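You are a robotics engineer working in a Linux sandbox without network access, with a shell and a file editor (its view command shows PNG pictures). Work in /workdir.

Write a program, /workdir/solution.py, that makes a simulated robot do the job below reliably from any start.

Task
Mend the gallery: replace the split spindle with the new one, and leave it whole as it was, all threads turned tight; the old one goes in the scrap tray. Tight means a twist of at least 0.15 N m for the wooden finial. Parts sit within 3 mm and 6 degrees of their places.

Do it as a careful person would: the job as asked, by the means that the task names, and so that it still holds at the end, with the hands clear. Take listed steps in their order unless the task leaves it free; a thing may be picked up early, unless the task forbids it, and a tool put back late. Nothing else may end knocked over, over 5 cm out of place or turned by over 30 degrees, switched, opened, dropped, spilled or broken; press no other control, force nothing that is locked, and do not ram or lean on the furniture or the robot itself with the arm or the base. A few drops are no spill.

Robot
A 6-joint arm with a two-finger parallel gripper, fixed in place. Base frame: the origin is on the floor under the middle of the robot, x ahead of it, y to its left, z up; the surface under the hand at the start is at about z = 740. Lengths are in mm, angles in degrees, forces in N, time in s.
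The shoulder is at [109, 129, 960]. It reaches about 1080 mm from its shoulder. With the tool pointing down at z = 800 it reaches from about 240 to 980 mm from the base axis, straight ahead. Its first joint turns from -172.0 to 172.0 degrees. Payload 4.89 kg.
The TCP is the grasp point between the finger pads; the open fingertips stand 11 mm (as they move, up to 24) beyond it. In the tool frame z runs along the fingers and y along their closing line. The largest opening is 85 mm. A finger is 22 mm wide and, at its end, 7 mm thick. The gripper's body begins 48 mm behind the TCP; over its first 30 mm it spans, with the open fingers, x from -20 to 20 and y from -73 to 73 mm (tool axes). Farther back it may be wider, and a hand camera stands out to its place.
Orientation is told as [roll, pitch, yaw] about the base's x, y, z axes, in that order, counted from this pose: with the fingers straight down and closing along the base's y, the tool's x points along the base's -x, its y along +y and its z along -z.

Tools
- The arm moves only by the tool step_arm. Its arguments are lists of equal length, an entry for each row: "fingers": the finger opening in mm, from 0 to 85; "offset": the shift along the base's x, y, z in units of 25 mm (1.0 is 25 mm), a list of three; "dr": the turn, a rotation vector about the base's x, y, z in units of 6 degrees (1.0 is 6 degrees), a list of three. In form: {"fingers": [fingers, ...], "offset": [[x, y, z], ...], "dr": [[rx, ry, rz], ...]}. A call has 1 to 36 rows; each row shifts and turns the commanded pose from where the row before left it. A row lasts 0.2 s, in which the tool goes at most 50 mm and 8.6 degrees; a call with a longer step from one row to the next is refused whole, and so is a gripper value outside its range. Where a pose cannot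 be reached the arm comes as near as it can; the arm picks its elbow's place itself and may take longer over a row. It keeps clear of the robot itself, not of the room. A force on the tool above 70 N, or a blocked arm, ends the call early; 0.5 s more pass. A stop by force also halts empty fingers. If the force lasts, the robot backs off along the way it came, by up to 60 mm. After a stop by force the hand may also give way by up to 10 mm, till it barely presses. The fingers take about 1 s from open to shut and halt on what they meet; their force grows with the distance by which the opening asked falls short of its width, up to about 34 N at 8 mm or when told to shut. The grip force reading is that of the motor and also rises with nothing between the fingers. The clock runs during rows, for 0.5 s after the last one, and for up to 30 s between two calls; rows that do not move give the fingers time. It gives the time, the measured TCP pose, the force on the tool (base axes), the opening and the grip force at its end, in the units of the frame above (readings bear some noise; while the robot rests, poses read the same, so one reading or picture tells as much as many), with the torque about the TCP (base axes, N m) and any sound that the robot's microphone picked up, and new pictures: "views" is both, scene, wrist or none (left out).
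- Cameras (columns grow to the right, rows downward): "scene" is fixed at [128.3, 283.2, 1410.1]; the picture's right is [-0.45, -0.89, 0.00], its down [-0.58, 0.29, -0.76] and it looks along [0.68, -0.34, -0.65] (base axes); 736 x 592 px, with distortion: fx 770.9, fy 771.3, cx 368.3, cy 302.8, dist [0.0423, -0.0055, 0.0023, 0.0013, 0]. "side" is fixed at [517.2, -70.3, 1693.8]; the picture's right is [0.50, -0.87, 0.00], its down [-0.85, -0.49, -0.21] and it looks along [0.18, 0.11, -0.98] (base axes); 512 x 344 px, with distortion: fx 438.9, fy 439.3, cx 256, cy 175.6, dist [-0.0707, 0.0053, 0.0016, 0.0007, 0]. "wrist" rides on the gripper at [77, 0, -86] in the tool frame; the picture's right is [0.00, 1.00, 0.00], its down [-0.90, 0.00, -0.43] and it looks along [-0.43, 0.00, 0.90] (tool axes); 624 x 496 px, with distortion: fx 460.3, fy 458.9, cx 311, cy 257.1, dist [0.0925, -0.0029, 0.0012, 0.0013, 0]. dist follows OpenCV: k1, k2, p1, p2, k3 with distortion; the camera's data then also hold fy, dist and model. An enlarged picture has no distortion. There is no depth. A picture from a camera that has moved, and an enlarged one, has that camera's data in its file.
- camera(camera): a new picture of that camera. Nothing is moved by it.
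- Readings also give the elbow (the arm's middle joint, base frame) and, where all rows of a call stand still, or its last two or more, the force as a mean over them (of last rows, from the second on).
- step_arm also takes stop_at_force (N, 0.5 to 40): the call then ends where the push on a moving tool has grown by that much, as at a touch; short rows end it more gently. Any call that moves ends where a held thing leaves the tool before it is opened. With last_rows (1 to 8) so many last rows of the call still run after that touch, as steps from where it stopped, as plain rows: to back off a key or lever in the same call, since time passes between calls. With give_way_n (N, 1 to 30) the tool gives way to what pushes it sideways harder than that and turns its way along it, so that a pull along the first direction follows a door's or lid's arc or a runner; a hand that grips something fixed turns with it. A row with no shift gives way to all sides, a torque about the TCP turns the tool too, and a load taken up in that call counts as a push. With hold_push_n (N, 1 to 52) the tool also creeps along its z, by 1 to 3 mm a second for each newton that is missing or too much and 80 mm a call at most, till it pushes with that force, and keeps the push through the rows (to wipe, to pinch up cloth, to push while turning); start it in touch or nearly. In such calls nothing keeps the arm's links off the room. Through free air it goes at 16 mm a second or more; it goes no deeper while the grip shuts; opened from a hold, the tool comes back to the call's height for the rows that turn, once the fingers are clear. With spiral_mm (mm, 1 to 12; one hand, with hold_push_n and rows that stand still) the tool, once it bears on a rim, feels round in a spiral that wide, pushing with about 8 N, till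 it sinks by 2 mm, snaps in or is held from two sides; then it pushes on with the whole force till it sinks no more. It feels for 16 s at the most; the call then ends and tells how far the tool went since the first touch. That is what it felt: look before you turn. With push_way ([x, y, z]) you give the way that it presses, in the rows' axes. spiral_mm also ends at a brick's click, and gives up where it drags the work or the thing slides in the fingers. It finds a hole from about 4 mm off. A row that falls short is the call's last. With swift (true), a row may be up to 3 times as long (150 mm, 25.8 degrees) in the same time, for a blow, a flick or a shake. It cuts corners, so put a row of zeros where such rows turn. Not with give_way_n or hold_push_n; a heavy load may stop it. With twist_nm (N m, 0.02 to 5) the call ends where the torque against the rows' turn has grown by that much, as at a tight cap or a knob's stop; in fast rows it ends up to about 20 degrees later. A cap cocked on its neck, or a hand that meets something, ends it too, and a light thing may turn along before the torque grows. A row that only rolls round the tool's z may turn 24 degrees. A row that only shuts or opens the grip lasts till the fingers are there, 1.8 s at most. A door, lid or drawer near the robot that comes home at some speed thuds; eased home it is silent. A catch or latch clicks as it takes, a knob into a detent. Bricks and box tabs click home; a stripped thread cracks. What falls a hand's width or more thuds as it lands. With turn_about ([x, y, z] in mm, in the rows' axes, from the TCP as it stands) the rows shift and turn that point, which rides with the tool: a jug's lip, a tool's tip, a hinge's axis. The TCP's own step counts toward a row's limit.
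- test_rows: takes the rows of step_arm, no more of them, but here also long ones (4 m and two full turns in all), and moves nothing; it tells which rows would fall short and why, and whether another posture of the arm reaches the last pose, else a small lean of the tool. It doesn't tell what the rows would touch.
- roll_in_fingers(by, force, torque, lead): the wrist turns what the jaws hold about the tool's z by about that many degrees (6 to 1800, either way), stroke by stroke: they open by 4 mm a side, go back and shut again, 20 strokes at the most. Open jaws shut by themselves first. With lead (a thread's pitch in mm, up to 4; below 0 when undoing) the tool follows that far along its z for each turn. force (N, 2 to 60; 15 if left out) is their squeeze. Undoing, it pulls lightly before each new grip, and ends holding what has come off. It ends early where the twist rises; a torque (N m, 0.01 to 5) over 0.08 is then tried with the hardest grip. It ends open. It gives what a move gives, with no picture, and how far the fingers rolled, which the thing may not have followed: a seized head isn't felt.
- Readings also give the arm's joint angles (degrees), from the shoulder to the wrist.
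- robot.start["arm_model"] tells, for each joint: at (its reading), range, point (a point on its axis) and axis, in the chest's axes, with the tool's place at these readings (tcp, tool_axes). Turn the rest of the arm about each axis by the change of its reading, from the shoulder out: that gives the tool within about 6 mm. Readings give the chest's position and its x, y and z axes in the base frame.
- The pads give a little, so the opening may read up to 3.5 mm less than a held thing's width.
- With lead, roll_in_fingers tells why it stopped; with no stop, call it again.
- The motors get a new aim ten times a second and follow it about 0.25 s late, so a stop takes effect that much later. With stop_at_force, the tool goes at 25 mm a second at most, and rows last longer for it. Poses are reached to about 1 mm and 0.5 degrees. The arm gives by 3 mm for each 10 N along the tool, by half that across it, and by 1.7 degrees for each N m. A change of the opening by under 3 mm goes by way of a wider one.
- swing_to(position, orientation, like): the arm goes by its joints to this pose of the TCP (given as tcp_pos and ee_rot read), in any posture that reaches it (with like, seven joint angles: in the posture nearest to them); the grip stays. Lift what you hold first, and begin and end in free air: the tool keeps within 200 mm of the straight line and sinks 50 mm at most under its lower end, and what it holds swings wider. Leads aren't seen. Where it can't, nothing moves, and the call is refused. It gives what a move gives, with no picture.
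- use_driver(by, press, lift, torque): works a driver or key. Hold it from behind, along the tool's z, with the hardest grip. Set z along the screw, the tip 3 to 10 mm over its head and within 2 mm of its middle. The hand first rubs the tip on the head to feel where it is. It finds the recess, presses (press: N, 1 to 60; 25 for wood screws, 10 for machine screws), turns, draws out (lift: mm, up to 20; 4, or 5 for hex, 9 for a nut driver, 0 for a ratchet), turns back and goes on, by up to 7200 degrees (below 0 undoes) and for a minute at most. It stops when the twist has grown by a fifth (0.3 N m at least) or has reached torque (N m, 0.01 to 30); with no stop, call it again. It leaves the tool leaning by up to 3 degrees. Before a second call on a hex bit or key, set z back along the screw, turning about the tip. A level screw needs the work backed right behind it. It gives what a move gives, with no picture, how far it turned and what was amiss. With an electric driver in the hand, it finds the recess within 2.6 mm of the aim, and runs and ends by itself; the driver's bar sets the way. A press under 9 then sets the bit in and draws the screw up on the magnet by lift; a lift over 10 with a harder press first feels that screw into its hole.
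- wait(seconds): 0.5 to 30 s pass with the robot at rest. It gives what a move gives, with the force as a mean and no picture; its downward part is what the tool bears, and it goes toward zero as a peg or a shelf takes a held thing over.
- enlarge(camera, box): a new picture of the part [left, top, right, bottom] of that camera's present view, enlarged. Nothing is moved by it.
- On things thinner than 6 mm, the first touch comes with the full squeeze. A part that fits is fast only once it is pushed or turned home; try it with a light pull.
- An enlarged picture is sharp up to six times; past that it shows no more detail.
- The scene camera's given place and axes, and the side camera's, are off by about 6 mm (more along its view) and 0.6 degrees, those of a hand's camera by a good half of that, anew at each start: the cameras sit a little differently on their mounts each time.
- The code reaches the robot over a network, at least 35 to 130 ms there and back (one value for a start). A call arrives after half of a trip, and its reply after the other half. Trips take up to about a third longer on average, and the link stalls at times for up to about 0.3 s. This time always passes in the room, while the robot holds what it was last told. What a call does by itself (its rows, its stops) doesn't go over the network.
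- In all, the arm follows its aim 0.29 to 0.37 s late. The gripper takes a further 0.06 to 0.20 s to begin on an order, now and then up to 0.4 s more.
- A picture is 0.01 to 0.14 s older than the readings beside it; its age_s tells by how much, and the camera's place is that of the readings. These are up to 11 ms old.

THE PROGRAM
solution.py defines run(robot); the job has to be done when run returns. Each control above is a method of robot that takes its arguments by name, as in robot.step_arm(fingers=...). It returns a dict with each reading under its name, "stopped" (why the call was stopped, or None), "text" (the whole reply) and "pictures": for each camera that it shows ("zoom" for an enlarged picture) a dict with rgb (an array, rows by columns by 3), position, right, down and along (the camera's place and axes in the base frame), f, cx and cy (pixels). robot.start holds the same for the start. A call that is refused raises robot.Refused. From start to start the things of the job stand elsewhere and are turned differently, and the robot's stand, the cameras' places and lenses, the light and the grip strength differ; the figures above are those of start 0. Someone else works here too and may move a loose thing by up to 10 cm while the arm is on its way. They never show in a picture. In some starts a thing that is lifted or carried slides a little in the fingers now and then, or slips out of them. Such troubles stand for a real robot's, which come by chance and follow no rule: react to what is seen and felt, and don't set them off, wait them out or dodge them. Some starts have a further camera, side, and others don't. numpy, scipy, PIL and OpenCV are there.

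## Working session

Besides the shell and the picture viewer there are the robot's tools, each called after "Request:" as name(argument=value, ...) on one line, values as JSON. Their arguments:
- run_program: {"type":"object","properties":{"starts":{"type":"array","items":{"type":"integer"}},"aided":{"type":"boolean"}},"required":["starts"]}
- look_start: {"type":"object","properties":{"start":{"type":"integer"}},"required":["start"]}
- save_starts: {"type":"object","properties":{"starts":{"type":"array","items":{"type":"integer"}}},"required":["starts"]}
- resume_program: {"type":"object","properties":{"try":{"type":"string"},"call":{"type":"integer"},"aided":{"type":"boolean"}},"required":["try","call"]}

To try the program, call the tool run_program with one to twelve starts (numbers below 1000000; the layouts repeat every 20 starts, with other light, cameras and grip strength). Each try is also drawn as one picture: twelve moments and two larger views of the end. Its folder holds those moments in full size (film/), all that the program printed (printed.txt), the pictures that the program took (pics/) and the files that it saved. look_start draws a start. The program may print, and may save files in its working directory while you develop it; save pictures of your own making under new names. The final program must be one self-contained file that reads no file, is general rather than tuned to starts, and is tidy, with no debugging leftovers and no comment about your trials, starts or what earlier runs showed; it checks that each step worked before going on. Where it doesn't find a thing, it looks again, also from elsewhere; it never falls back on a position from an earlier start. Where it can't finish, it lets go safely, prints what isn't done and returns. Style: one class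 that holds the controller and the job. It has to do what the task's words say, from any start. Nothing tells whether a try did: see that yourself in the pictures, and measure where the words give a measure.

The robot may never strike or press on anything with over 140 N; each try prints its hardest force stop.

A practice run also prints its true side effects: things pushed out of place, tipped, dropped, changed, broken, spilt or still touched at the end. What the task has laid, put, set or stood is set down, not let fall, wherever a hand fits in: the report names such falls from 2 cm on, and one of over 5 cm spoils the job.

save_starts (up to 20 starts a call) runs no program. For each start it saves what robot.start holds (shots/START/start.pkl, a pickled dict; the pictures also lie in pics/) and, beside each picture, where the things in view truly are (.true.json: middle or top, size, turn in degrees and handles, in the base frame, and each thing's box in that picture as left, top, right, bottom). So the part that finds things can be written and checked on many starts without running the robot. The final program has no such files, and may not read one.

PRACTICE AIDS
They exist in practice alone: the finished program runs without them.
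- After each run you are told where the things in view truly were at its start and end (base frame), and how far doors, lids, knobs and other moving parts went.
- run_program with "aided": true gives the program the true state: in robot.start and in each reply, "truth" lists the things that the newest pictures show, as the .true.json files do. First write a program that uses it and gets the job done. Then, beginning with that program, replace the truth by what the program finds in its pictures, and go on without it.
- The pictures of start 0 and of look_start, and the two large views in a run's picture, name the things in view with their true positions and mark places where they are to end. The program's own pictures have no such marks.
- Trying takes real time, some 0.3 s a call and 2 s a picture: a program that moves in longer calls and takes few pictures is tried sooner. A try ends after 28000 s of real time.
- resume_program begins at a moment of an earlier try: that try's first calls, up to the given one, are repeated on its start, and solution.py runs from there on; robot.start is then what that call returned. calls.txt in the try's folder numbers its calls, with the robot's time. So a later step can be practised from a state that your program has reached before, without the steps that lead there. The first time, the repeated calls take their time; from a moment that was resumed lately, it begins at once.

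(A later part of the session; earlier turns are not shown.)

```bash
cd /workdir; cat src/e_job.py
```

```text
    # ---- finding things

    def rough_gallery(self):
        """The gallery's place from the fixed cameras, or else from a sweep with the wrist camera."""
        centres, yaws = around((0, 0, TABLE_Z), 1100, 8), np.arange(0, 180, 4)
        for turn in (0, 30, -30, 60, -60, 90, -90):
            hand = pose(yaw=turn) @ shifted(self.start, max(TABLE_Z + 335 - self.start[2, 3], 0) * UP)
            if not in_reach(self.shoulder, hand):
                continue
            self.move(hand, rest=1)
            frame, quality = max((spot_gallery(view, centres, yaws) for view in [*self.fixed_views(), self.look()]),
                                 key=second)
            if quality > 0.55:
                return frame
        raise RuntimeError("the gallery is not to be seen")

    def survey(self):
        """Find the gallery, calibrate the wrist camera on it and note what stands around."""
        self.fingers = 85.0
        self.move(shifted(self.aim, max(TABLE_Z + 335 - self.aim[2, 3], 0) * UP))
        rough = self.rough_gallery()
        views = []
        for hand in SURVEY:
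            if in_reach(self.shoulder, rough @ hand):
                self.move(rough @ hand, rest=1)
                views.append(self.look())
                if len(views) == 1:
                    rough, quality = spot_gallery(views[0], around(rough[:3, 3], 60, 3),
                                                  bearing(rough[:, 0]) + np.arange(-6, 7, 2))
                    if quality < 0.4:
                        raise RuntimeError("the gallery is not where it seemed to be")
        camera = views[0].pose
        gallery, share = fit(views, GALLERY, rough, (10, 10, 3, 0, 0, 2), (24, 12, 6, 3, 2.5),
                             mount_spread=(5, 5, 10, 0.6, 0.6, 0.6))
        if share < 0.7:
            raise RuntimeError("the views of the gallery disagree")
        self.mount = self.mount @ inv(camera) @ views[0].pose
        self.gallery = gallery
        self.take_stock(self.split_slot(views))
        self.table = self.map_table(views + list(self.views_of([apply(gallery, (250, -100, 0))], 300)))
        self.find_spare(views[:1])
        self.insist_on_tray()
        self.tray_home = self.tray[:3, 3]

    def spindle_shades(self, views):
        """How light each slot's spindle is, compared with the others."""
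        shades = []
        for x in SLOTS:
            points = apply(self.gallery, lattice((x - 3.5, x + 3.5), [0], SLOT_Z + np.r_[26:44:2, 66:74:2]))
            values = np.concatenate([sample(np.where(view.hidden, np.nan, view.light), project(view, points), np.nan)
                                     for view in views if view.pose[2, 2] > -0.6])
            shades.append(np.nanmedian(values))
        return np.array(shades) - np.median(shades)

    def split_slot(self, views):
        shades = self.spindle_shades(views)
        if not shades.min() < -0.4:
            raise RuntimeError("no spindle looks split")
        return SLOTS[shades.argmin()]

    def take_stock(self, slot):
        gallery = self.gallery
        self.finials = [new_part(f"{side} finial", FINIAL_KIND, gallery @ pose((x, 0, FINIAL_Z)))
                        for side, x in zip(("left", "right"), POSTS)]
        self.rail = new_part("hand rail", RAIL_KIND, gallery @ pose((0, 0, RAIL_Z)))
        self.old = new_part("split spindle", SPINDLE_KIND, gallery @ pose((slot, 0, SLOT_Z)), dark=True)
        self.new = new_part("new spindle", SPINDLE_KIND, self.old.home)
        self.new.state = "lost"
        self.parts = self.finials + [self.rail, self.old, self.new]
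        sound = [placed(SPINDLE, pose((x, 0, SLOT_Z))) for x in SLOTS if x != slot]
        self.fixed_wood = placed(FRAME + sum(sound, []), gallery)
        bodies, pegs = [shape[:-3] for shape in sound], [shape[-2:] for shape in sound]
        self.fixtures = [bounds(shape, gallery) for shape in bodies + pegs + [
            block((-156, 156), (-42, 42), (0, 10)), block((-146, 146), (-19, 19), (0, 30)),
            *(block((x - 11, x + 11), (-11, 11), (0, RAIL_Z)) for x in POSTS),
            *(block((x - 3, x + 3), (-3, 3), (0, STUD_TOP)) for x in POSTS)]]

    def map_table(self, views):
        """The outline of the table in front of the gallery, and which of its cells are bare."""
        xs, ys = np.arange(-400, 600, 5.0), np.arange(-400, 60, 5.0)
        points = apply(self.gallery, lattice(xs, ys, [0]))
        bare = np.any([sample(bare_table(view, self.gallery), project(view, points)) > 0.9
                       for view in views if view.pose[2, 2] < -0.7], 0).reshape(len(xs), len(ys))
        wide = cv2.morphologyEx(bare.astype(np.uint8), cv2.MORPH_OPEN, np.ones((8, 8), np.uint8))
        if wide.sum() < 200:
            raise RuntimeError("no free table is to be seen")
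        return cv2.convexHull(points[wide.ravel() > 0, :2].astype(np.float32))

    def on_table(self, points):
        """How far within the outline of the table all the points lie."""
        return min(cv2.pointPolygonTest(self.table, point[:2].tolist(), True) for point in points)

    def find_spare(self, views):
        self.locate(self.new, views)
        x, y, z = self.new.pose[:3, 3]
        if tilt_of(self.new.pose) < 12:
            self.fixtures.append(bounds(block((-28, 28), (-28, 28), (0, z - TABLE_Z + TENON)),
                                        pose((x, y, TABLE_Z), bearing(self.gallery[:, 0]))))

    def tray_places(self):
        """Where to look for the tray, and from how high: where it was, where it seems to be, everywhere."""
        if self.tray is not None:
            yield self.tray[:3, 3], 190
        for view in self.fixed_views():
            yield spot_tray(view, self.gallery)[0][:3, 3], 260
        for point in self.sweep(self.hand()[:3, 3]):
            yield point, 260

    def find_tray(self):
        """Bring the tray's pose up to date; True if it was seen."""
        for point, height in self.tray_places():
            for _ in range(3):
                view = next(self.views_of([point], height), None)
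                if view is None:
                    break
                if self.held is not None:
                    view.hidden |= grown(silhouette(view, self.held.shape, self.held.pose), 8)
                frame, quality = spot_tray(view, self.gallery)
                if quality < 0.42:
                    break
                if norm(frame[:3, 3] - point) < 30:
                    self.tray = frame
                    return True
                point = frame[:3, 3]
        return False

    def insist_on_tray(self):
        if not self.find_tray():
            raise RuntimeError("the scrap tray is not to be seen")

    def locate(self, part, seen=()):
        """Find a loose part: at its last known place first, then all over the work place."""
        last = apply(part.pose, part.middle)
        others = self.wood_around(part)
        on_end = part.shape is RAIL and abs(part.pose[2, 0]) > 0.9
        if part.state == "loose" and (on_end or self.measure(part, part.pose, others)):
            return
        if not seen and norm((part.pose - part.home)[:2, 3]) < 40 and self.measure(part, part.home, others):
            return
        part.state, unlikely = "lost", []
        for view in chain(seen, self.views_of([last] + self.sweep(last), 290)):
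            for quality, guess in spot(view_for(part, view), part, others)[:3]:
                if self.on_table([apply(guess, part.middle)]) < -15:
                    unlikely.append((quality, guess))
                elif self.measure(part, guess, others):
                    return
        if not any(self.measure(part, guess, others) for _, guess in sorted(unlikely, key=first)[:-5:-1]):
            raise RuntimeError(f"the {part.name} is not to be seen")

    def judge(self, part, views, start, others):
        """How well a part fits the views when it starts from a pose and has to rest on something, and where."""
        frame, share = fit(views, part.shape, start, (8, 8, 8, 8, 8, 8), (14, 8, 4, 2.5), others)
        cover = np.median([overlap(view, part.shape, frame, others) for view in views])
        lowest = apply(frame, np.vstack(part.shape))[:, 2].min() - TABLE_Z
        borne = lowest < 12 or distance(apply(frame, part.filling), self.obstacles(but=part)) < 8
        return min(share, cover + 0.2) * (borne and lowest > -6), frame

    def measure(self, part, guess, others):
        """Fit a part to views from above a guess; True if it is there."""
        views = [view_for(part, view) for view in self.views_of([apply(guess, part.middle)], 200, TRIPOD)]
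        if len(views) < 2:
            return False
        starts = [guess] + [frame for view in views[1:] for _, frame in spot(view, part, others)[:1]]
        quality, frame = best = max((self.judge(part, views, start, others) for start in starts), key=first)
        if quality < 0.97:
            heading = bearing(frame[:, 0 if part.shape is RAIL else 2])
            starts = [shifted(posture, apply(frame, part.middle) * (1, 1, 0)) for posture in postures(part, heading)]
            quality, frame = max(best, *(self.judge(part, views, start, others) for start in starts), key=first)
        if quality < 0.72:
            return False
        if tilt_of(frame) < 5:
            frame = fit(views, part.shape, pose(frame[:3, 3], bearing(frame[:, 0])), (3, 3, 2, 0, 0, 2),
                        (3, 2.5), others)[0]
        if part.shape is RAIL:
            face_up, face_down = sorted((frame, frame @ pose((0, 0, 14), roll=180)), key=tilt_of)
            depths = np.array([hole_depth(view, face_up, x) for view in views for x in SLOTS])
            frame = face_down if np.sum(depths > 0.3) > np.sum(depths < 0.3) else face_up
        part.pose, part.state = frame, "loose"
        return True

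    # ---- taking and setting down

    def come_down(self, part, hand, width, play=PLAY):
        """Bring the open fingers round a part, the last stretch by feel, and see that it is still there.

        A part that seemed gone, but was then measured at the same place, is taken to be there.
        """
        self.span = width
        self.set_fingers(width + play)
        self.travel(backed(hand, 45), rest=1)
        place = apply(part.pose, part.middle)
        unsure = part.state == "loose" and norm(place - part.missed_at) > 4
        gone = unsure and overlap(view_for(part, self.look()), part.shape, part.pose, self.wood_around(part)) < 0.5
        if not gone:
            self.move(backed(hand, 25), 10)
            self.move(hand, 5, stop_at_force=8)
        if unsure and not gone and part.shape is RAIL and tilt_of(part.pose) < 12 and place[2] < TABLE_Z + 50:
            view = self.look()
            gone = any(max(hole_depth(view, part.pose, x + off) for off in (-2, 0, 2)) < 0.27 for x in POSTS)
        if gone:
            part.state, part.missed_at = "lost", place
            raise RuntimeError(f"the {part.name} has been moved")

    def close_on(self, part):
        self.set_fingers(0)
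        if self.reading["grasp_force"] < 15:
            self.set_fingers(0)
        if abs(self.reading["opening"] - self.span) > 3.5:
            self.open_fingers()
            raise RuntimeError(f"the fingers missed the {part.name}")

    def hold(self, part, hand):
        self.held, self.in_hand, part.state = part, inv(hand), "held"

    def best_grip(self, part):
        """The most useful way to take a part that has room, and the fingers' play; None if there is none."""
        behind = apply(inv(self.gallery) @ part.pose, part.middle)[1] > 0
        for foot in (45, 70, 100, 140) if behind else (45,):
            boxes = self.obstacles(but=part) + self.leaflet(foot)
            for ways, play in product(grips(part, part.pose), (PLAY, TIGHT_PLAY)):
                best = (2.0, None)
                for frame, grip in ways:
                    gap = self.clearance(frame @ grip.hand, grip.width + play, boxes)
                    if gap > best[0] and self.clearance(frame @ grip.hand, grip.width, boxes, backs=[0]) > 0:
                        best = (gap, (frame, grip, play))
                    if best[0] > 6:
                        break
                if best[1] is not None:
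                    return best[1]
        return None

    def pick(self, part, frame, grip, play):
        self.come_down(part, frame @ grip.hand, grip.width, play)
        self.close_on(part)
        felt = (inv(frame @ grip.hand) @ self.hand())[:3, 3]
        self.hold(part, grip.hand @ pose(felt * (1, 0, 1)))
        self.move(backed(self.aim, TENON + 5 if part.shape is SPINDLE else 25), 4, stop_at_force=15)

    def stroke(self, hand, depth, shift, lift=0):
        """Lower the shut fingers to a pose and on by feel, lift them off what they met, and push."""
        self.set_fingers(0)
        self.travel(shifted(hand, 25 * UP))
        if self.touch(25 + depth, 2, 1.5) and lift:
            self.rise(lift, 3)
        self.send(self.way(self.aim, shifted(self.aim, shift), 3), stop_at_force=12)
        self.move(shifted(self.aim, -2 * shift / norm(shift)), 3)
        self.rise(40, 8)

    def ways_out(self, part, boxes):
        """Level shifts that would bring a part into the open, each after the room that it gains."""
        filling = apply(part.pose, part.filling)
        room = distance(filling, boxes)
        for heading in bearing(self.gallery[:, 0]) + np.arange(0, 360, 15):
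            way = pose(yaw=heading)[:3, 0]
            gain, length = max((min(2 * distance(filling + length / 2 * way, boxes),
                                    distance(filling + length * way, boxes)) - room, length)
                               for length in (10, 16, 23, 30, 45))
            if gain > 2 and self.on_table(apply(part.pose, corners_of(part.shape)) + 2 * length * way) > 0:
                yield gain, length * way

    def draw_out(self, part):
        """Draw a part out of a tight place with the tip of the shut fingers, from behind it or from on top."""
        boxes, options = self.obstacles(but=part) + self.leaflet(70), []
        tips = list(product((True, False), (0, 12, 25, 40), ((0, 11), (180, 11), (90, 7), (-90, 7))))
        for gain, shift in self.ways_out(part, boxes):
            ahead = pose(apply(part.pose, part.middle), bearing(shift))
            local = apply(inv(ahead) @ part.pose, part.filling)
            rear, _, top = np.abs(local[np.abs(local[:, 1]) < 12]).max(0)
            for behind, lean, (turn, half) in tips:
                edge = (-rear - 3, 0, top - 4) if behind else (7, 0, top - 1)
                hand = ahead @ pose(edge, pitch=lean) @ pose((-half, 0, fingertip(0)), turn)
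                if all(self.clearance(shifted(hand, by), 0, boxes) > 1 for by in (STILL, shift)):
                    options.append((min(gain, 30) + 12 * behind - lean / 6, hand, top - 4, shift, 3 * behind))
        if not options:
            raise RuntimeError(f"there is no room to take the {part.name}")
        self.stroke(*max(options, key=first)[1:])
< truncated lines 277-325 >
...180, -50, 10), [0])
        costs = np.abs(spots[:, 0] - home[0]) / 2 + np.abs(spots[:, 1] - (-80 if part.shape is RAIL else -130))
        ranked = sorted((cost + extra, k, turn) for k, cost in enumerate(costs) for turn, extra in turns)
        frames = {turn: resting(part, facing + turn, *rest) for turn, _ in turns}
        corners, boxes = corners_of(part.shape), self.obstacles(but=part) + self.leaflet()
        taken = taken + boxes + [bounds(block(*((-size, size) for size in TRAY_SIZE)), self.tray)]
        best = (0, None)
        for _, k, turn in ranked:
            frame = shifted(frames[turn], apply(self.gallery, spots[k]) * (1, 1, 0))
            room = self.on_table(apply(frame, corners)) + (6 if part.shape is RAIL else -11)
            if room > best[0]:
                room = min(room, distance(apply(frame, part.filling), taken))
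            if room > best[0]:
                room = min(room, 1.4 * self.clearance(shifted(frame @ grip, 2 * UP), opening, boxes, sink=8))
            if room > 14 and any(self.clearance(spun @ again.hand, opening, boxes, laden=False) > 8
                                 for spun, again in next(grips(part, frame))[:4]):
                return frame
            best = max(best, (min(room, 14), frame), key=first)
        return best[1]

    def park(self, part, keep_free=()):
        """Set the held part down on a free bit of table."""
        taken = list(keep_free)
        if part is not self.rail and self.rail.state == "placed" and self.new.state != "placed":
            grip = next(grips(self.rail, self.rail.pose))[0][1]
            kept = self.parking_place(self.rail, grip.hand, grip.width + PLAY, [])
            if kept is not None:
                taken += [bounds(block((-132, 132), (-20, 20), (0, 14)), kept),
                          bounds(block((-70, 0), (-50, 50), (0, 14)), kept)]
        for _ in range(4):
            frame = self.parking_place(part, inv(self.in_hand), self.span + PLAY, taken)
            if frame is None:
                break
            self.travel(shifted(frame @ inv(self.in_hand), 40 * UP), rest=1)
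            self.check_grip()
            hand = frame @ inv(self.in_hand)
            self.move(shifted(hand, 35 * UP), 15)
            if self.touch(55, 3) and self.hand()[2, 3] < hand[2, 3] + 16:
                return self.let_go()
            self.rise(hand[2, 3] + 50 - self.aim[2, 3])
            taken.append(bounds(part.shape, frame))
        raise RuntimeError(f"there is no place to set the {part.name} down")

    def make_room(self, part):
        """Shift the tray or set aside a loose part if it hems this one in, or else draw this one out."""
        points = apply(part.pose, part.filling)
        if self.push_tray(part):
            return
        for other in self.parts:
            gap = distance(points, [bounds(other.shape, other.pose)])
            if other is not part and other.state == "loose" and gap < 35:
                self.locate(other)
                way = self.best_grip(other)
                if way is not None:
                    self.pick(other, *way)
                    self.park(other, [bounds([corners_of(part.shape) + by for by in (-40, 40)], part.pose)])
                    return
        self.draw_out(part)

    def held_well(self, part):
        """Whether the present grip lets a part go where it belongs."""
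        grip = inv(self.in_hand)
        if part.shape is FINIAL:
            return tilt_of(grip) < 3 and norm(grip[:2, 3]) < 1.5
        if part.shape is RAIL:
            return tilt_of(grip) < 8 and abs(grip[0, 3]) < 70
        return 35 < tilt_of(grip) < 145 if part.dark else tilt_of(grip) < 55 and grip[2, 3] > 70

    def fetch(self, part):
        """Get a part into the hand; if need be, set it down and take it anew till it is held well."""
        if self.held is not None and self.held is not part:
            self.park(self.held)
        for _ in range(8):
            if part.state != "held":
                self.find_tray()
                if part.state == "placed" and part.shape is FINIAL:
                    return self.unscrew(part)
                if part.state != "placed":
                    self.locate(part)
                way = self.best_grip(part)
                if way is None:
                    self.make_room(part)
                    continue
                self.pick(part, *way)
                self.check_grip()
            if self.held_well(part):
                return None
            self.park(part)
        raise RuntimeError(f"the {part.name} can't be taken the right way")

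    # ---- the threads

    def over_post(self, finial, height, roll):
        return hand_at(self.shoulder, finial.home[:3, 3] + height * UP, UP, roll)

    def comes_free(self):
        """Pull lightly on the gripped finial; if the thread holds it, go back."""
        start = self.aim.copy()
        for lift in (3, 2, 2, 3):
            self.send([shifted(self.aim, lift * UP)] * 3)
            if self.force()[2] < -3.5:
                self.move(start, 5)
                return False
        return True

    def strong_roll(self, **options):
        reply = self.robot.roll_in_fingers(**options)
        self.fingers = float(np.clip(reply["opening"], 0, 85))
        self.note(reply, 0.5, np.ones(6, bool))
        return reply["stopped"] or ""

    def unscrew(self, finial):
        height = 29 + THREAD_TURNS * THREAD_PITCH
        start = self.over_post(finial, height, STROKE / 2)
        self.come_down(finial, start, finial.width)
        turns = 0.0
        for _ in range(14):
            self.close_on(finial)
            before = self.hand()[2, 3]
            self.roll(STROKE)
            followed = self.hand()[2, 3] - before > 0.4 * THREAD_PITCH
            if self.comes_free():
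                self.hold(finial, pose((0, 0, 29)))
                return self.rise(12, 6)
            turns += followed * STROKE / 360
            self.open_fingers()
            if turns == 0:
                self.roll(-STROKE / 2)
                self.strong_roll(by=-60, force=60, lead=-THREAD_PITCH)
                self.open_fingers()
                self.move(start)
            else:
                self.roll(-STROKE)
        raise RuntimeError(f"the {finial.name} doesn't come off")

    def start_thread(self, finial):
        """Set the held finial on its stud and turn it until the thread holds it."""
        above = self.over_post(finial, inv(self.in_hand)[2, 3] + STUD_TOP - FINIAL_Z + 14, -STROKE / 2)
        self.travel(shifted(above, 8 * UP))
        for spiral in (3, 4, 5):
            self.move(above, 4)
            if not self.touch(20, 4):
                break
            self.press(6, spiral)
            self.roll(-STROKE + 20, 20, hold_push_n=5)
            if not self.comes_free():
                self.held, finial.state, finial.pose = None, "placed", finial.home
                return
            self.rise(8, 4)
        self.rise(15, 4)
        self.park(finial)
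        raise RuntimeError(f"the thread of the {finial.name} doesn't catch")

    def screw_on(self, finial):
        self.fetch(finial)
        self.start_thread(finial)
        start = self.over_post(finial, 29 + THREAD_TURNS * THREAD_PITCH, -STROKE / 2)
        for _ in range(10):
            self.open_fingers()
            self.roll(roll_of(self.shoulder, self.aim) + STROKE / 2)
            if norm(self.aim[:3, 3] - start[:3, 3]) > 0.3:
                self.move(start, 2)
            self.close_on(finial)
            if self.roll(-STROKE, twist_nm=0.08):
                break
        self.open_fingers()
        self.roll(roll_of(self.shoulder, self.aim))
        self.move(self.over_post(finial, 30, 0), 3)
        if not any("twist" in self.strong_roll(by=360, force=20, torque=TIGHT, lead=THREAD_PITCH) for _ in range(3)):
            raise RuntimeError(f"the {finial.name} doesn't come tight")
        self.set_fingers(40)
        self.rise(45, 15)
        self.check_home(finial)

    # ---- the steps

    def front_views(self, xs):
        return [self.look_from(self.gallery @ pose((x, -100, 150), 90, -45)) for x in xs]

    def check_home(self, part):
        """See that a part sits in its place in the gallery."""
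        x = apply(inv(self.gallery), part.home[:3, 3])[0]
        views = self.front_views((-70, 70) if part.shape is RAIL else (x - 40, x + 40))
        frame, share = fit(views, part.shape, part.home, (3, 3, 4, 0, 3, 0), (12, 6, 3, 2.5),
                           self.wood_around(part), self.gallery)
        corners = corners_of(part.shape)
        off = apply(frame, corners) - apply(part.home, corners)
        if share < 0.5 or norm(off, axis=1).max() > 3 or off[:, 2].max() > 1.5:
            if part.shape is not FINIAL:
                part.state = "lost"
            raise RuntimeError(f"the {part.name} doesn't sit in its place")
        part.pose, part.state = part.home, "placed"

    def take_off(self, part):
        self.fetch(part)
        self.park(part)

    def in_tray(self, part):
        self.locate(part)
        self.insist_on_tray()
        return np.all(np.abs(apply(inv(self.tray) @ part.pose, [(0, 0, 0), (0, 0, 92)])) < TRAY_SIZE)

    def scrap(self, part):
        """Lay the split spindle in the tray, unless it is seen to lie there."""
        if part.state == "loose" and self.in_tray(part):
            return
        self.fetch(part)
        self.insist_on_tray()
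        grip, boxes = inv(self.in_hand), self.obstacles() + self.leaflet()
        front, options = bearing(-self.gallery[:, 1]), []
        for turn in (-90, 90):
            for skew in (0, 12, -12, 24, -24):
                for back in (0, 10, -10):
                    for pitch in (90, 75, 105):
                        yaw = bearing(self.tray[:, 0]) + turn + skew
                        frame = pose(self.tray[:3, 3], yaw, pitch) @ pose((0, 0, -46 - back))
                        low = apply(frame, part.filling)[:, 2].min()
                        frame = shifted(frame, (TABLE_Z + TRAY_FLOOR + 5 - low) * UP)
                        gap = self.clearance(frame @ grip, self.span + PLAY, boxes)
                        options.append((min(gap, 12) - abs(wrap(yaw - front)) / 90 - abs(90 - pitch) / 3, gap, frame))
        _, gap, frame = max(options, key=first)
        if gap <= 0:
            raise RuntimeError("there is no room to reach into the tray")
        self.travel(shifted(frame @ grip, 45 * UP))
        self.move(shifted(frame @ grip, 25 * UP), 10)
        if not self.touch(40, 3) or self.hand()[2, 3] > (frame @ grip)[2, 3] + 8:
            raise RuntimeError("the tray's floor is not where it was seen")
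        self.let_go()
        if not self.in_tray(part):
            raise RuntimeError("the split spindle isn't in the tray")

    def take_out(self, part):
        """Scrap the split spindle; once it is out of its hole, the repair can go on even if that fails."""
        self.attempt(f"lay the {part.name} in the tray", self.scrap, part)
        if norm((part.pose - part.home)[:3, 3]) < 5:
            raise RuntimeError(f"the {part.name} is still in its place")

    def put_home(self, part):
        """Set the new spindle in its hole, or the hand rail on its studs."""
        self.fetch(part)
        grip, boxes = inv(self.in_hand), self.obstacles(but=part) + self.leaflet()
        if part.shape is SPINDLE:
            depth, turns = TENON, (90, 75, 105, 0, 180)
        else:
            depth = STUD_TOP - RAIL_Z
            turns = sorted((0, 180), key=lambda turn: -(part.home @ pose(yaw=turn))[:3, 0] @ part.pose[:3, 0])
        frame = next((frame for frame in (part.home @ pose(yaw=turn) for turn in turns)
                      if in_reach(self.shoulder, frame @ grip)
                      and distance(hand_points(self.shoulder, frame @ grip, self.span + PLAY), boxes) > 0), None)
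        if frame is None:
            raise RuntimeError(f"there is no room to set the {part.name} in")
        self.travel(shifted(frame @ grip, (depth + 25) * UP), rest=1)
        self.check_grip()
        hand = frame @ inv(self.in_hand)
        for spiral in (3, 5, 7):
            self.move(shifted(hand, (depth + 12) * UP), 4)
            self.touch(depth + 20, 5)
            for _ in range(2):
                if self.hand()[2, 3] > hand[2, 3] + 3:
                    self.press(8, spiral)
            if self.hand()[2, 3] < hand[2, 3] + 4:
                self.send([self.aim] * 5, hold_push_n=6, push_way=[0, 0, -1])
                self.let_go()
                return self.check_home(part)
            self.rise(hand[2, 3] + depth + 12 - self.aim[2, 3], 4)
        self.rise(15)
        self.park(part)
        raise RuntimeError(f"the {part.name} doesn't go in")

    # ---- the whole

    def back_off(self):
        """After a trouble: free the fingers if they carry nothing, and go up a little."""
        try:
            if self.held is None:
                self.set_fingers(min(max(self.reading["opening"] + 12, 26), 85))
            if self.aim[2, 3] < TABLE_Z + 200:
                self.rise(40, 5, stop_at_force=20)
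        except (RuntimeError, self.robot.Refused) as trouble:
            print(f"While backing off: {trouble}")

    def attempt(self, name, step, *arguments):
        for _ in range(5):
            try:
                step(*arguments)
                return True
            except (RuntimeError, self.robot.Refused) as trouble:
                print(f"{name}: {trouble}")
                self.back_off()
        return False

    def withdraw(self):
        if self.held is not None and not self.attempt("Empty the hand", self.park, self.held) and self.held is not None:
            self.touch(self.aim[2, 3] - TABLE_Z, 3)
            self.let_go()
        self.look_from(self.gallery @ SURVEY[0])

    def mend(self):
        if not self.attempt("Find the things", self.survey):
            print("Not done: nothing was changed, as the things weren't found.")
            return
        chain_of_steps = [(f"take off the {part.name}", self.take_off, part) for part in self.finials + [self.rail]]
        chain_of_steps += [("take out the split spindle", self.take_out, self.old),
                           ("set the new spindle in", self.put_home, self.new),
                           ("put the hand rail back", self.put_home, self.rail)]
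        last_steps = [(f"screw on the {part.name}", self.screw_on, part) for part in self.finials]
        last_steps += [("have the split spindle in the tray", self.scrap, self.old)]
        while chain_of_steps and self.attempt(*chain_of_steps[0]):
            chain_of_steps.pop(0)
        undone = chain_of_steps + [step for step in last_steps if chain_of_steps or not self.attempt(*step)]
        self.attempt("Withdraw", self.withdraw)
        print("Not done: " + "; ".join(step[0] for step in undone) if undone else "The gallery is mended.")


def run(robot):
    GalleryMender(robot).mend()
```

```bash
cd /workdir; sed -n 270,330p src/e_job.py; cat dev/debug.py dev/inject.py; cat dev/g.sh dev/ev.sh dev/lib.py
```

```text
                edge = (-rear - 3, 0, top - 4) if behind else (7, 0, top - 1)
                hand = ahead @ pose(edge, pitch=lean) @ pose((-half, 0, fingertip(0)), turn)
                if all(self.clearance(shifted(hand, by), 0, boxes) > 1 for by in (STILL, shift)):
                    options.append((min(gain, 30) + 12 * behind - lean / 6, hand, top - 4, shift, 3 * behind))
        if not options:
            raise RuntimeError(f"there is no room to take the {part.name}")
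        self.stroke(*max(options, key=first)[1:])

    def push_tray(self, part):
        """Push the tray a little away from a part, from inside; True if there was room for that."""
        points, box = apply(part.pose, part.filling), [bounds(TRAY, self.tray)]
        if distance(points, box) > 20 or distance([apply(part.pose, part.middle)], box) == 0:
            return False
        boxes, options = self.obstacles(tray=False) + self.leaflet(), []
        for side, length, turn in product(range(4), (35, 22), (90, -90, 0, 180)):
            ahead, reach, across = self.tray @ pose(yaw=90 * side), TRAY_SIZE[side % 2], TRAY_SIZE[1 - side % 2]
            shift = length * ahead[:3, 0]
            moved = shifted(self.tray, shift)
            gain = distance(points, [bounds(TRAY, moved)]) - distance(points, box)
            swept = apply(ahead, solid((reach + 4, reach + length), (-across, across), (2, 26), 8))
            hand = ahead @ pose((reach - 11 - (7 if turn % 180 else 11), 0, 14 + fingertip(0)), turn)
            push = shift + 2 * ahead[:3, 0]
            if (gain > 5 and norm(moved[:3, 3] - self.tray_home) < TRAY_LEEWAY and self.on_table([moved[:3, 3]]) > 30
                    and distance(swept, boxes) > 1
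                    and all(self.clearance(shifted(hand, by), 0, boxes) > 3 for by in (STILL, push))):
                options.append((gain + turn % 180 / 90, hand, 0, push))
        if options:
            self.stroke(*max(options, key=first)[1:])
        return bool(options)

    def check_grip(self):
        """See whether the held part has slid or tipped between the fingers, and allow for it."""
        part, hand = self.held, self.hand()
        spread = (0, 1, 6, 0, 4, 0) if part.shape is RAIL else (1.5, 1, 6, 0, 3, 0)
        frame, share = fit([view_for(part, self.look())], part.shape, part.pose, spread, (16, 8, 4, 3),
                           self.wood_around(part), hand)
        ends = apply(frame, corners_of(part.shape)) - apply(part.pose, corners_of(part.shape))
        if share > 0.6 and norm(ends, axis=1).max() > 3:
            part.pose, self.in_hand = frame, inv(hand) @ frame

    def let_go(self):
        part, self.held = self.held, None
        part.state = "loose"
        self.open_fingers()
        self.rise(45, 12)

    def parking_place(self, part, grip, opening, taken):
        """The best pose at which a part can rest in front of the gallery and be taken again, or None."""
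        facing, home = bearing(self.gallery[:, 0]), apply(inv(self.gallery), part.home[:3, 3])
        rest = next((rest for rest in part.rests if tilt_of(resting(part, 0, *rest) @ grip) < MOST_LEAN - 3), (0, 0))
        if part.shape is RAIL:
            facing += 180 * round(wrap(bearing(part.pose[:, 0]) - facing) / 180)
            turns = [(turn, abs(turn) / (4 if rest[0] else 1)) for turn in range(-180, 180, 10)]
        else:
            turns = [((-90 if rest[0] else 90) + turn, abs(turn) / 9) for turn in range(-180, 180, 45)]
        spots = lattice(np.arange(-160, 400, 10), np.arange(-180, -50, 10), [0])
        costs = np.abs(spots[:, 0] - home[0]) / 2 + np.abs(spots[:, 1] - (-80 if part.shape is RAIL else -130))
        ranked = sorted((cost + extra, k, turn) for k, cost in enumerate(costs) for turn, extra in turns)
        frames = {turn: resting(part, facing + turn, *rest) for turn, _ in turns}
        corners, boxes = corners_of(part.shape), self.obstacles(but=part) + self.leaflet()
        taken = taken + boxes + [bounds(block(*((-size, size) for size in TRAY_SIZE)), self.tray)]


# ---- development hooks
import pickle, time, traceback, builtins
_log=open('log.txt','w')
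def print(*a):
    builtins.print(*a,file=_log,flush=True)
    if str(a[0]).startswith(('Not done','The gallery is')): builtins.print(*a)
np.set_printoptions(suppress=True, precision=1, linewidth=200)
def _loc(m,T):
    if m.gallery is None: return T[:3,3].round(1)
    L=inv(m.gallery)@T
    return f"{L[:3,3].round(1)} y{bearing(L[:,0]):.1f} t{tilt_of(L):.1f}"
def _wrap(name,show=None):
    f=getattr(GalleryMender,name)
    def g(m,*a,**k):
        d=getattr(m,'_d',0); m._d=d+1
        nm=[getattr(x,'name',x if isinstance(x,(int,float,str)) else '') for x in a]
        t=time.process_time()
        try:
            r=f(m,*a,**k)
        except Exception as e:
            print(' '*d+f"!{name}{nm} t={m.reading['time']} call={getattr(m,'_n',0)} hand={_loc(m,m.hand())} o={m.reading['opening']} F={m.force()} {e!r}"); raise
        finally: m._d=d
        print(' '*d+f"{name}{nm} t={m.reading['time']} call={getattr(m,'_n',0)} hand={_loc(m,m.hand())} o={m.reading['opening']} F={m.force()} r={str(r)[:60] if r is not None else ''} {show(m,*a) if show else ''} cpu={time.process_time()-t:.1f}")
        return r
    setattr(GalleryMender,name,g)
_pp=lambda m,p=None,*a: f"pose={_loc(m,(p or m.held).pose)} {(p or m.held).state}"
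for n in 'make_room draw_out touch press comes_free strong_roll let_go unscrew start_thread screw_on scrap put_home park'.split(): _wrap(n)
for n in 'measure locate pick check_home check_grip'.split(): _wrap(n,_pp)
_wrap('find_tray',lambda m:_loc(m,m.tray))
_wrap('survey',lambda m:f"G={m.gallery[:3,3]} {bearing(m.gallery[:,0]):.2f} mount={m.mount[:3,3]} table={apply(inv(m.gallery),np.c_[m.table[:,0],np.full(len(m.table),740)]).min(0)}")
_roll=GalleryMender.roll
def roll(m,by,*a,**k):
    z=m.hand()[2,3]; r=_roll(m,by,*a,**k)
    if m.fingers==0: print(f"     roll {by:.0f} dz={m.hand()[2,3]-z:.1f} F={m.force()} T={m.reading['ft_torque'][2]} j6={m.reading['joint angles'][6]} {(r or '')[:60]}")
    return r
GalleryMender.roll=roll
_fit=fit
def fit(views,shape,start,spread,*a,**k):
    r=_fit(views,shape,start,spread,*a,**k)
    if len(views)>1 or (a and a[0][0]==16): print(f"      fit share={r[1]:.2f} moved={apply(r[0],middle(shape))-apply(start,middle(shape))} turn={turn_between(start,r[0])}")
    return r
_hd=hole_depth
def hole_depth(v,r,x):
    d=_hd(v,r,x)
    if d==d: print(f"      hole {x} {d:.2f}")
    return d
class _Robot:
    def __init__(s,r): s._r=r; s.start=r.start; s.Refused=r.Refused; s.m=None; s.k=0; s.truth=None
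    def __getattr__(s,n):
        f=getattr(s._r,n)
        def g(**k):
            s.m._n=getattr(s.m,'_n',0)+1
            r=f(**k)
            if n=='camera':
                m=s.m; p=dict(r['pictures'][k['camera']]); rgb=p.pop('rgb')
                name=f"v{m._n:03d}"; cv2.imwrite(name+'.png',rgb[:,:,::-1])
                st={a:b for a,b in vars(m).items() if a!='robot'}
                st=dict(st,parts=[dict(vars(q),shape=None,filling=None) for q in m.parts],held=m.held and m.held.name,finials=None,rail=None,old=None,new=None,fixed_wood=None)
                pickle.dump((p,k['camera'],st,r.get('truth')),open(name+'.pkl','wb'))
                if r.get('truth') and m.held is not None:
                    c=apply(m.held.pose,middle(m.held.shape))
                    T=[t for t in r['truth'] if 'centre' in t and norm(np.array(t['centre'])-c)<20]
                    for t in T: print('      held truth',t['name'],(np.array(t['centre'])-c)@m.hand()[:3,:3],t['tilt'],round(tilt_of(m.held.pose)))
            elif r.get('stopped') and 'as much as was asked' not in r['stopped']: print('      STOP',n,r['stopped'][:150])
            if 'sound' in r or 'heard' in r.get('text',''): print('      SOUND',[l for l in r['text'].split('\n') if 'sound' in l or 'heard' in l])
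            return r
        return g
def run(robot):
    r=_Robot(robot); r.m=GalleryMender(r); r.m.mend()


# ---- slip injection (practice only)
import random
_rng=random.Random(int(time.time()*1000)%100000)
INJ=dict(plan={},rows=0)
_send=GalleryMender.send
def send(m,poses,**o):
    key=(getattr(m,'_step',None))
    if m.held is None or 'hold_push_n' in o or key not in INJ['plan']: return _send(m,poses,**o)
    # distance-or-time budget
    prev=m.aim
    for k,p in enumerate(poses):
        d=norm(p[:3,3]-prev[:3,3]); prev=p
        INJ['plan'][key]-=(min(d,8)+d/4) if d>0.3 and apply(p@m.in_hand,m.held.middle)[2]>TABLE_Z+MINH else 0
        if INJ['plan'][key]<=0:
            del INJ['plan'][key]
            rows=[m.aim]+poses[:k+2]
            sh=np.array([b[:3,3]-a[:3,3] for a,b in zip(rows,rows[1:])]); tu=np.array([turn_between(a,b) for a,b in zip(rows,rows[1:])])
            f=[0.0 if i<k-1 else m.span+10 for i in range(len(sh))]
            if len(f)<3: f+=[m.span+10]*2; sh=np.vstack([sh,np.zeros((2,3))]); tu=np.vstack([tu,np.zeros((2,3))])
            f,sh,tu=f[-36:],sh[-36:],tu[-36:]
            oo={a:b for a,b in o.items() if a=='stop_at_force'}
            print(f"INJECT {key} at part {_loc(m,p@m.in_hand)}")
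            r=m.robot.step_arm(fingers=f,offset=(sh/25).round(5).tolist(),dr=(tu/6).round(5).tolist(),**oo)
            r=m.robot.wait(seconds=1.5)
            m.aim=rows[-1].copy(); r=dict(r,stopped='the held thing left the tool'); m.fingers=m.span+10
            m.note(r,0.5,np.ones(6,bool))
    return _send(m,poses,**o)
GalleryMender.send=send
_attempt=GalleryMender.attempt
BUDGET={'take off the left finial':300,'take off the right finial':300,'take off the hand rail':230,'lay the split spindle in the tray':330,
 'set the new spindle in':260,'put the hand rail back':260,'screw on the left finial':260,'screw on the right finial':260}
def attempt(m,name,step,*a):
    m._step=name
    if name in BUDGET and getattr(m,'_seen',None)==name: return _attempt(m,name,step,*a)
    m._seen=name
    if name in BUDGET and name in WHICH: INJ['plan'][name]=_rng.uniform(5,BUDGET[name]*SCALE)
    ok=_attempt(m,name,step,*a)
    print(f"STEP {name} {'ok' if ok else 'FAILED'}")
    if not ok and name in BUDGET and GO_ON:
        try:
            if m.held is not None: m.park(m.held)
        except RuntimeError: return False
        return True if GO_ON else ok
    return ok and name!=LAST
GalleryMender.attempt=attempt
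WHICH=set(BUDGET); GO_ON=False; LAST=None; MINH=90; SCALE=0.4
_locate=GalleryMender.locate
def locate(m,part,seen=()):
    lost=part.state=='lost' and not seen
    n0=getattr(m,'_n',0)
    try: _locate(m,part,seen)
    finally:
        if lost:
            import glob
            T={}
            for f in sorted(glob.glob('v*.pkl')):
                if int(f[1:-4])>n0:
                    for t in pickle.load(open(f,'rb'))[3] or []:
                        if 'centre' in t and (('finial' in t['name'])==('finial' in part.name)) and (('rail' in t['name'])==('rail' in part.name)) and (('split' in t['name'])==('split' in part.name)):
                            c=apply(inv(m.gallery),t['centre'])
                            if t['name']=='spindle' and abs(c[1])<2 and t['tilt']<4 and abs(c[0]+36)>5: continue
                            T[tuple(np.round(c/15))]=f"{c.round(0)} tilt{t['tilt']} yaw{wrap(t.get('yaw',0)-bearing(m.gallery[:,0])):.0f}"
            print(f"LANDED {part.name} calls {n0}-{m._n} truth {list(T.values())} found {part.state} mid {apply(inv(m.gallery)@part.pose,middle(part.shape)).round(0)} t{tilt_of(part.pose):.0f}")
GalleryMender.locate=locate
#!/bin/sh
grep -v -e 'fit share' -e 'measure\[' -e 'hole ' -e 'held truth' /workdir/runs/$1/log.txt | sed 's/ F=\[[^]]*\]//; s/\.\([] ]\)/\1/g; s/  */ /g; s/cpu=.*//; s/t=[0-9.]* //; s/RuntimeError//; s/np.float64//; s/, '"''"'//g' | cut -c1-${2:-150}
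#!/bin/sh
# events of a run
for d in /workdir/runs/$1_start*; do f=$d/log.txt; [ -f $f ] || f=$d/printed.txt; echo "== $(basename $d) $(tail -1 $d/printed.txt | cut -c1-100)"; grep -E '^ *!|SOUND|left the tool|MOVED' $f | sed 's/ F=\[[^]]*\]//; s/RuntimeError//' | cut -c1-190 | head -${2:-8}; done
import sys,glob,json,pickle,types,time,os
import numpy as np, cv2
src=''.join(open(f).read() for f in sorted(glob.glob('/workdir/src/[a-z]_*.py')))
S=types.ModuleType('S'); exec(compile(src,'S','exec'),S.__dict__)
np.set_printoptions(suppress=True,precision=2,linewidth=170)
def truth(s):
    al=[]
    for f in glob.glob(f'/workdir/shots/{s%20}/pics/*.true.json')+glob.glob(f'/workdir/shots/{s%20+20}/pics/*.true.json'): al+=json.load(open(f))['things']
    rail=[t for t in al if t['name']=='gallery hand rail'][0]
    R=S.pose(yaw=rail['yaw']); ab=S.apply(S.inv(R),rail['centre'])
    ab=np.array([round((ab[0]-20)/50)*50+20,round((ab[1]-5)/50)*50+5,740])
    G=R@S.pose(ab)
    t=[t for t in al if t['name']=='scrap tray' and 'top' in t][0]
    return G,S.pose(t['top'][:2]+[740],t['yaw'])
def draw(view,shape,frame,scale=1,img=None,col=(0,255,0)):
    im=np.clip(view.rgb[:,:,::-1]*1.4,0,255).astype(np.uint8).copy() if img is None else img
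    if img is None: im=cv2.resize(im,None,fx=scale,fy=scale,interpolation=cv2.INTER_CUBIC)
    p,n=S.outline(view,shape,frame,view.hidden)
    for q in S.project(view,S.apply(frame,p)):
        cv2.circle(im,tuple(np.round(((q+.5)*scale-.5)*8).astype(int).tolist()),4,col,-1,shift=3)
    return im
def grid(ims,nc,out='/workdir/m.png'):
    H=max(i.shape[0] for i in ims);W=max(i.shape[1] for i in ims)
    M=np.zeros((H*((len(ims)+nc-1)//nc),W*nc,3),np.uint8)
    for k,i in enumerate(ims): M[k//nc*H:k//nc*H+i.shape[0],k%nc*W:k%nc*W+i.shape[1]]=i
    cv2.imwrite(out,M)
def load_views(d):
    out,pics=pickle.load(open(d+'/views.pkl','rb')); V=[]
    for p,h,o in out:
        M0=S.inv(out[0][1])@S.camera_of(out[0][0]); v=S.make_view(p,h@M0); v.hidden|=S.silhouette(v,S.finger_shape(o),h); v.hand=h; V.append(v)
    return V
def six(T):
    from scipy.spatial.transform import Rotation
    return np.concatenate([T[:3,3],Rotation.from_matrix(T[:3,:3]).as_rotvec(degrees=True)])
def load(run,n):
    """view, state, truth of picture n of a debug run"""
    f=f'/workdir/runs/{run}/v{n:03d}'
    p,cam,st,tr=pickle.load(open(f+'.pkl','rb')); p=dict(p,rgb=cv2.imread(f+'.png')[:,:,::-1].copy())
    r=st['reading']; a,b,c=r['ee_rot']; hand=S.pose(r['tcp_pos'],c,b,a)
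    if cam=='wrist':
        v=S.make_view(p,hand@st['mount']); v.hidden|=S.silhouette(v,S.finger_shape(r['opening']),hand)
    else: v=S.make_view(p,S.camera_of(p))
    v.hand=hand; v.cam=cam
    return v,st,tr
def heat(a,lo,hi):
    return cv2.applyColorMap(np.clip((a-lo)/(hi-lo)*255,0,255).astype(np.uint8),cv2.COLORMAP_TURBO)
def mender(st):
    m=S.GalleryMender.__new__(S.GalleryMender); m.__dict__.update(st); m.span=st.get('span',0)
    if m.gallery is not None and st['parts']:
        old=m.fixtures; m.take_stock(-36); m.fixtures+=[b for b in old if abs(b.high[0]-28)<.01]
        for p,d in zip(m.parts,st['parts']): p.pose,p.state=d['pose'],d['state']
        m.held=next((p for p in m.parts if p.name==st['held']),None)
    return m
def loc(m,T):
    L=S.inv(m.gallery)@T
    return f"{L[:3,3].round(1)} y{S.bearing(L[:,0]):.1f} t{S.tilt_of(L):.1f}"
```

```bash
cd /workdir; dev/g.sh 025_start422 190 | tail -45
```

```text
survey[] call=29 hand=[ -87.4 -125.2 260.6] y90.0 t0.1 o=85.2 r= G=[370.2 604.7 740.9] 0.09 mount=[-77.9 0.4 84.5] table=[-215 -210 -0.9] 
STEP Find the things ok
find_tray[] call=32 hand=[ -76.1 -132.4 189.9] y90.2 t0.1 o=85.2 r=True [ -79.5 -134.1 0 ] y4.9 t0.0 
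 roll 334 dz=0.6 T=-0.01 j6=-166.4 
 comes_free[] call=42 hand=[-110.3 -0.1 151.8] y-133.9 t0.2 o=23.6 r=False 
 roll 334 dz=0.7 T=-0.01 j6=-166.6 
 comes_free[] call=48 hand=[-110.5 -0.1 152.6] y-133.7 t0.2 o=23.5 r=False 
 roll 334 dz=0.7 T=-0.03 j6=-166.7 
 comes_free[] call=54 hand=[-109.7 0.3 152.6] y-133.4 t0.1 o=23.4 r=False 
 roll 334 dz=0.9 T=-0.02 j6=-166.7 
 comes_free[] call=60 hand=[-110 0.6 152.9] y-133.6 t0.1 o=23.5 r=False 
 roll 334 dz=1.2 T=-0.02 j6=-167.1 
 comes_free[] call=66 hand=[-109.5 0.8 151.9] y-133.3 t0.3 o=24.0 r=False 
 roll 334 dz=0.8 T=-0.04 j6=-166.8 
 comes_free[] call=72 hand=[-109.4 0.8 152.2] y-133.7 t0.2 o=23.9 r=False 
 roll 334 dz=0.7 T=0.0 j6=-166.9 
 comes_free[] call=80 hand=[-110.5 0.6 160.2] y-133.6 t0.1 o=23.6 r=True 
unscrew['left finial'] call=81 hand=[-111.5 1.1 172.8] y-133.6 t0.1 o=23.6 r= 
INJECT take off the left finial at part [-89 -24.6 144.1] y-173.8 t0.1
!park['left finial'] call=83 hand=[-86.7 -29.9 173.8] y178.2 t0.3 o=33.2 ('the left finial slipped from the fingers')
take off the left finial: the left finial slipped from the fingers
find_tray[] call=88 hand=[ -80.3 -133.2 187.6] y90.0 t0.2 o=85.0 r=True [ -79.7 -134.3 0 ] y5.0 t0.0 
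locate['left finial'] call=95 hand=[-110.2 -67.4 201.6] y90.0 t0.3 o=85.0 r= pose=[-104.9 -40 8.7] y-107.2 t37.7 loose 
LANDED left finial calls 88-95 truth ['[-105 -53 24] tilt37 yaw-156', '[110 0 134] tilt0 yaw-0'] found loose mid [-105 -53 25] t38
 touch[25, 2, 1.5] call=99 hand=[ -75.2 -186.1 37.1] y5.1 t0.1 o=0.1 r=False 
make_room['left finial'] call=102 hand=[ -71.1 -220.5 78 ] y5.1 t0.2 o=0.1 r= 
find_tray[] call=107 hand=[ -72.8 -166.3 190.2] y89.9 t0.3 o=85.3 r=True [ -74.5 -168.6 0 ] y4.2 t0.0 
locate['left finial'] call=114 hand=[-106.4 -121.7 201.2] y89.9 t0.3 o=85.3 r= pose=[-102.2 -43.9 11.9] y4.5 t90.0 loose 
!pick['left finial', 13.0] call=120 hand=[-102 -61.5 30.4] y93.4 t0.3 o=36.9 ("a move fell short: stopped in row 6: the force on the tool changed by as much as was asked; the commanded pose 
take off the left finial: a move fell short: stopped in row 6: the force on the tool changed by as much as was asked; the commanded pose now lies on the row's line, as far along as the tool 
find_tray[] call=125 hand=[ -74.8 -169.2 184.5] y90.2 t0.3 o=85.0 r=True [ -74.6 -168.3 0 ] y4.1 t0.0 
locate['left finial'] call=132 hand=[-102.5 -134.1 198.5] y89.7 t0.1 o=85.0 r= pose=[-102.2 -44 12.3] y173.5 t90.2 loose 
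!pick['left finial', 13.0] call=138 hand=[-101.1 -63.4 30.5] y93.1 t0.2 o=36.4 ("a move fell short: stopped in row 6: the force on the tool changed by as much as was asked; the commanded pos
take off the left finial: a move fell short: stopped in row 6: the force on the tool changed by as much as was asked; the commanded pose now lies on the row's line, as far along as the tool 
find_tray[] call=143 hand=[ -72.1 -167.3 191 ] y90.1 t0.3 o=85.3 r=True [ -74.5 -168.5 0 ] y4.2 t0.0 
locate['left finial'] call=150 hand=[-100.8 -136.7 201.1] y90.1 t0.1 o=85.3 r= pose=[-102.1 -44.1 12.5] y-169.0 t89.8 loose 
!pick['left finial', 13.0] call=156 hand=[-100.4 -62.3 30.7] y93.1 t0.1 o=36.9 ("a move fell short: stopped in row 5: the force on the tool changed by as much as was asked; the commanded pos
take off the left finial: a move fell short: stopped in row 5: the force on the tool changed by as much as was asked; the commanded pose now lies on the row's line, as far along as the tool 
find_tray[] call=161 hand=[ -74.9 -164.5 188.1] y90.1 t0.2 o=84.7 r=True [ -74.7 -168.1 0 ] y4.2 t0.0 
locate['left finial'] call=168 hand=[-100.5 -134.7 201 ] y90.1 t0.1 o=84.7 r= pose=[-102.2 -44.3 13 ] y-169.9 t89.6 loose 
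!pick['left finial', 13.0] call=174 hand=[-102 -64 30.9] y93.1 t0.0 o=36.0 ("a move fell short: stopped in row 5: the force on the tool changed by as much as was asked; the commanded pose no
take off the left finial: a move fell short: stopped in row 5: the force on the tool changed by as much as was asked; the commanded pose now lies on the row's line, as far along as the tool 
STEP take off the left finial FAILED
STEP Withdraw ok
Not done: take off the left finial; take off the right finial; take off the hand rail; take out the split spindle; set the new spindle in; put the hand rail back; screw on the left finial; s
```

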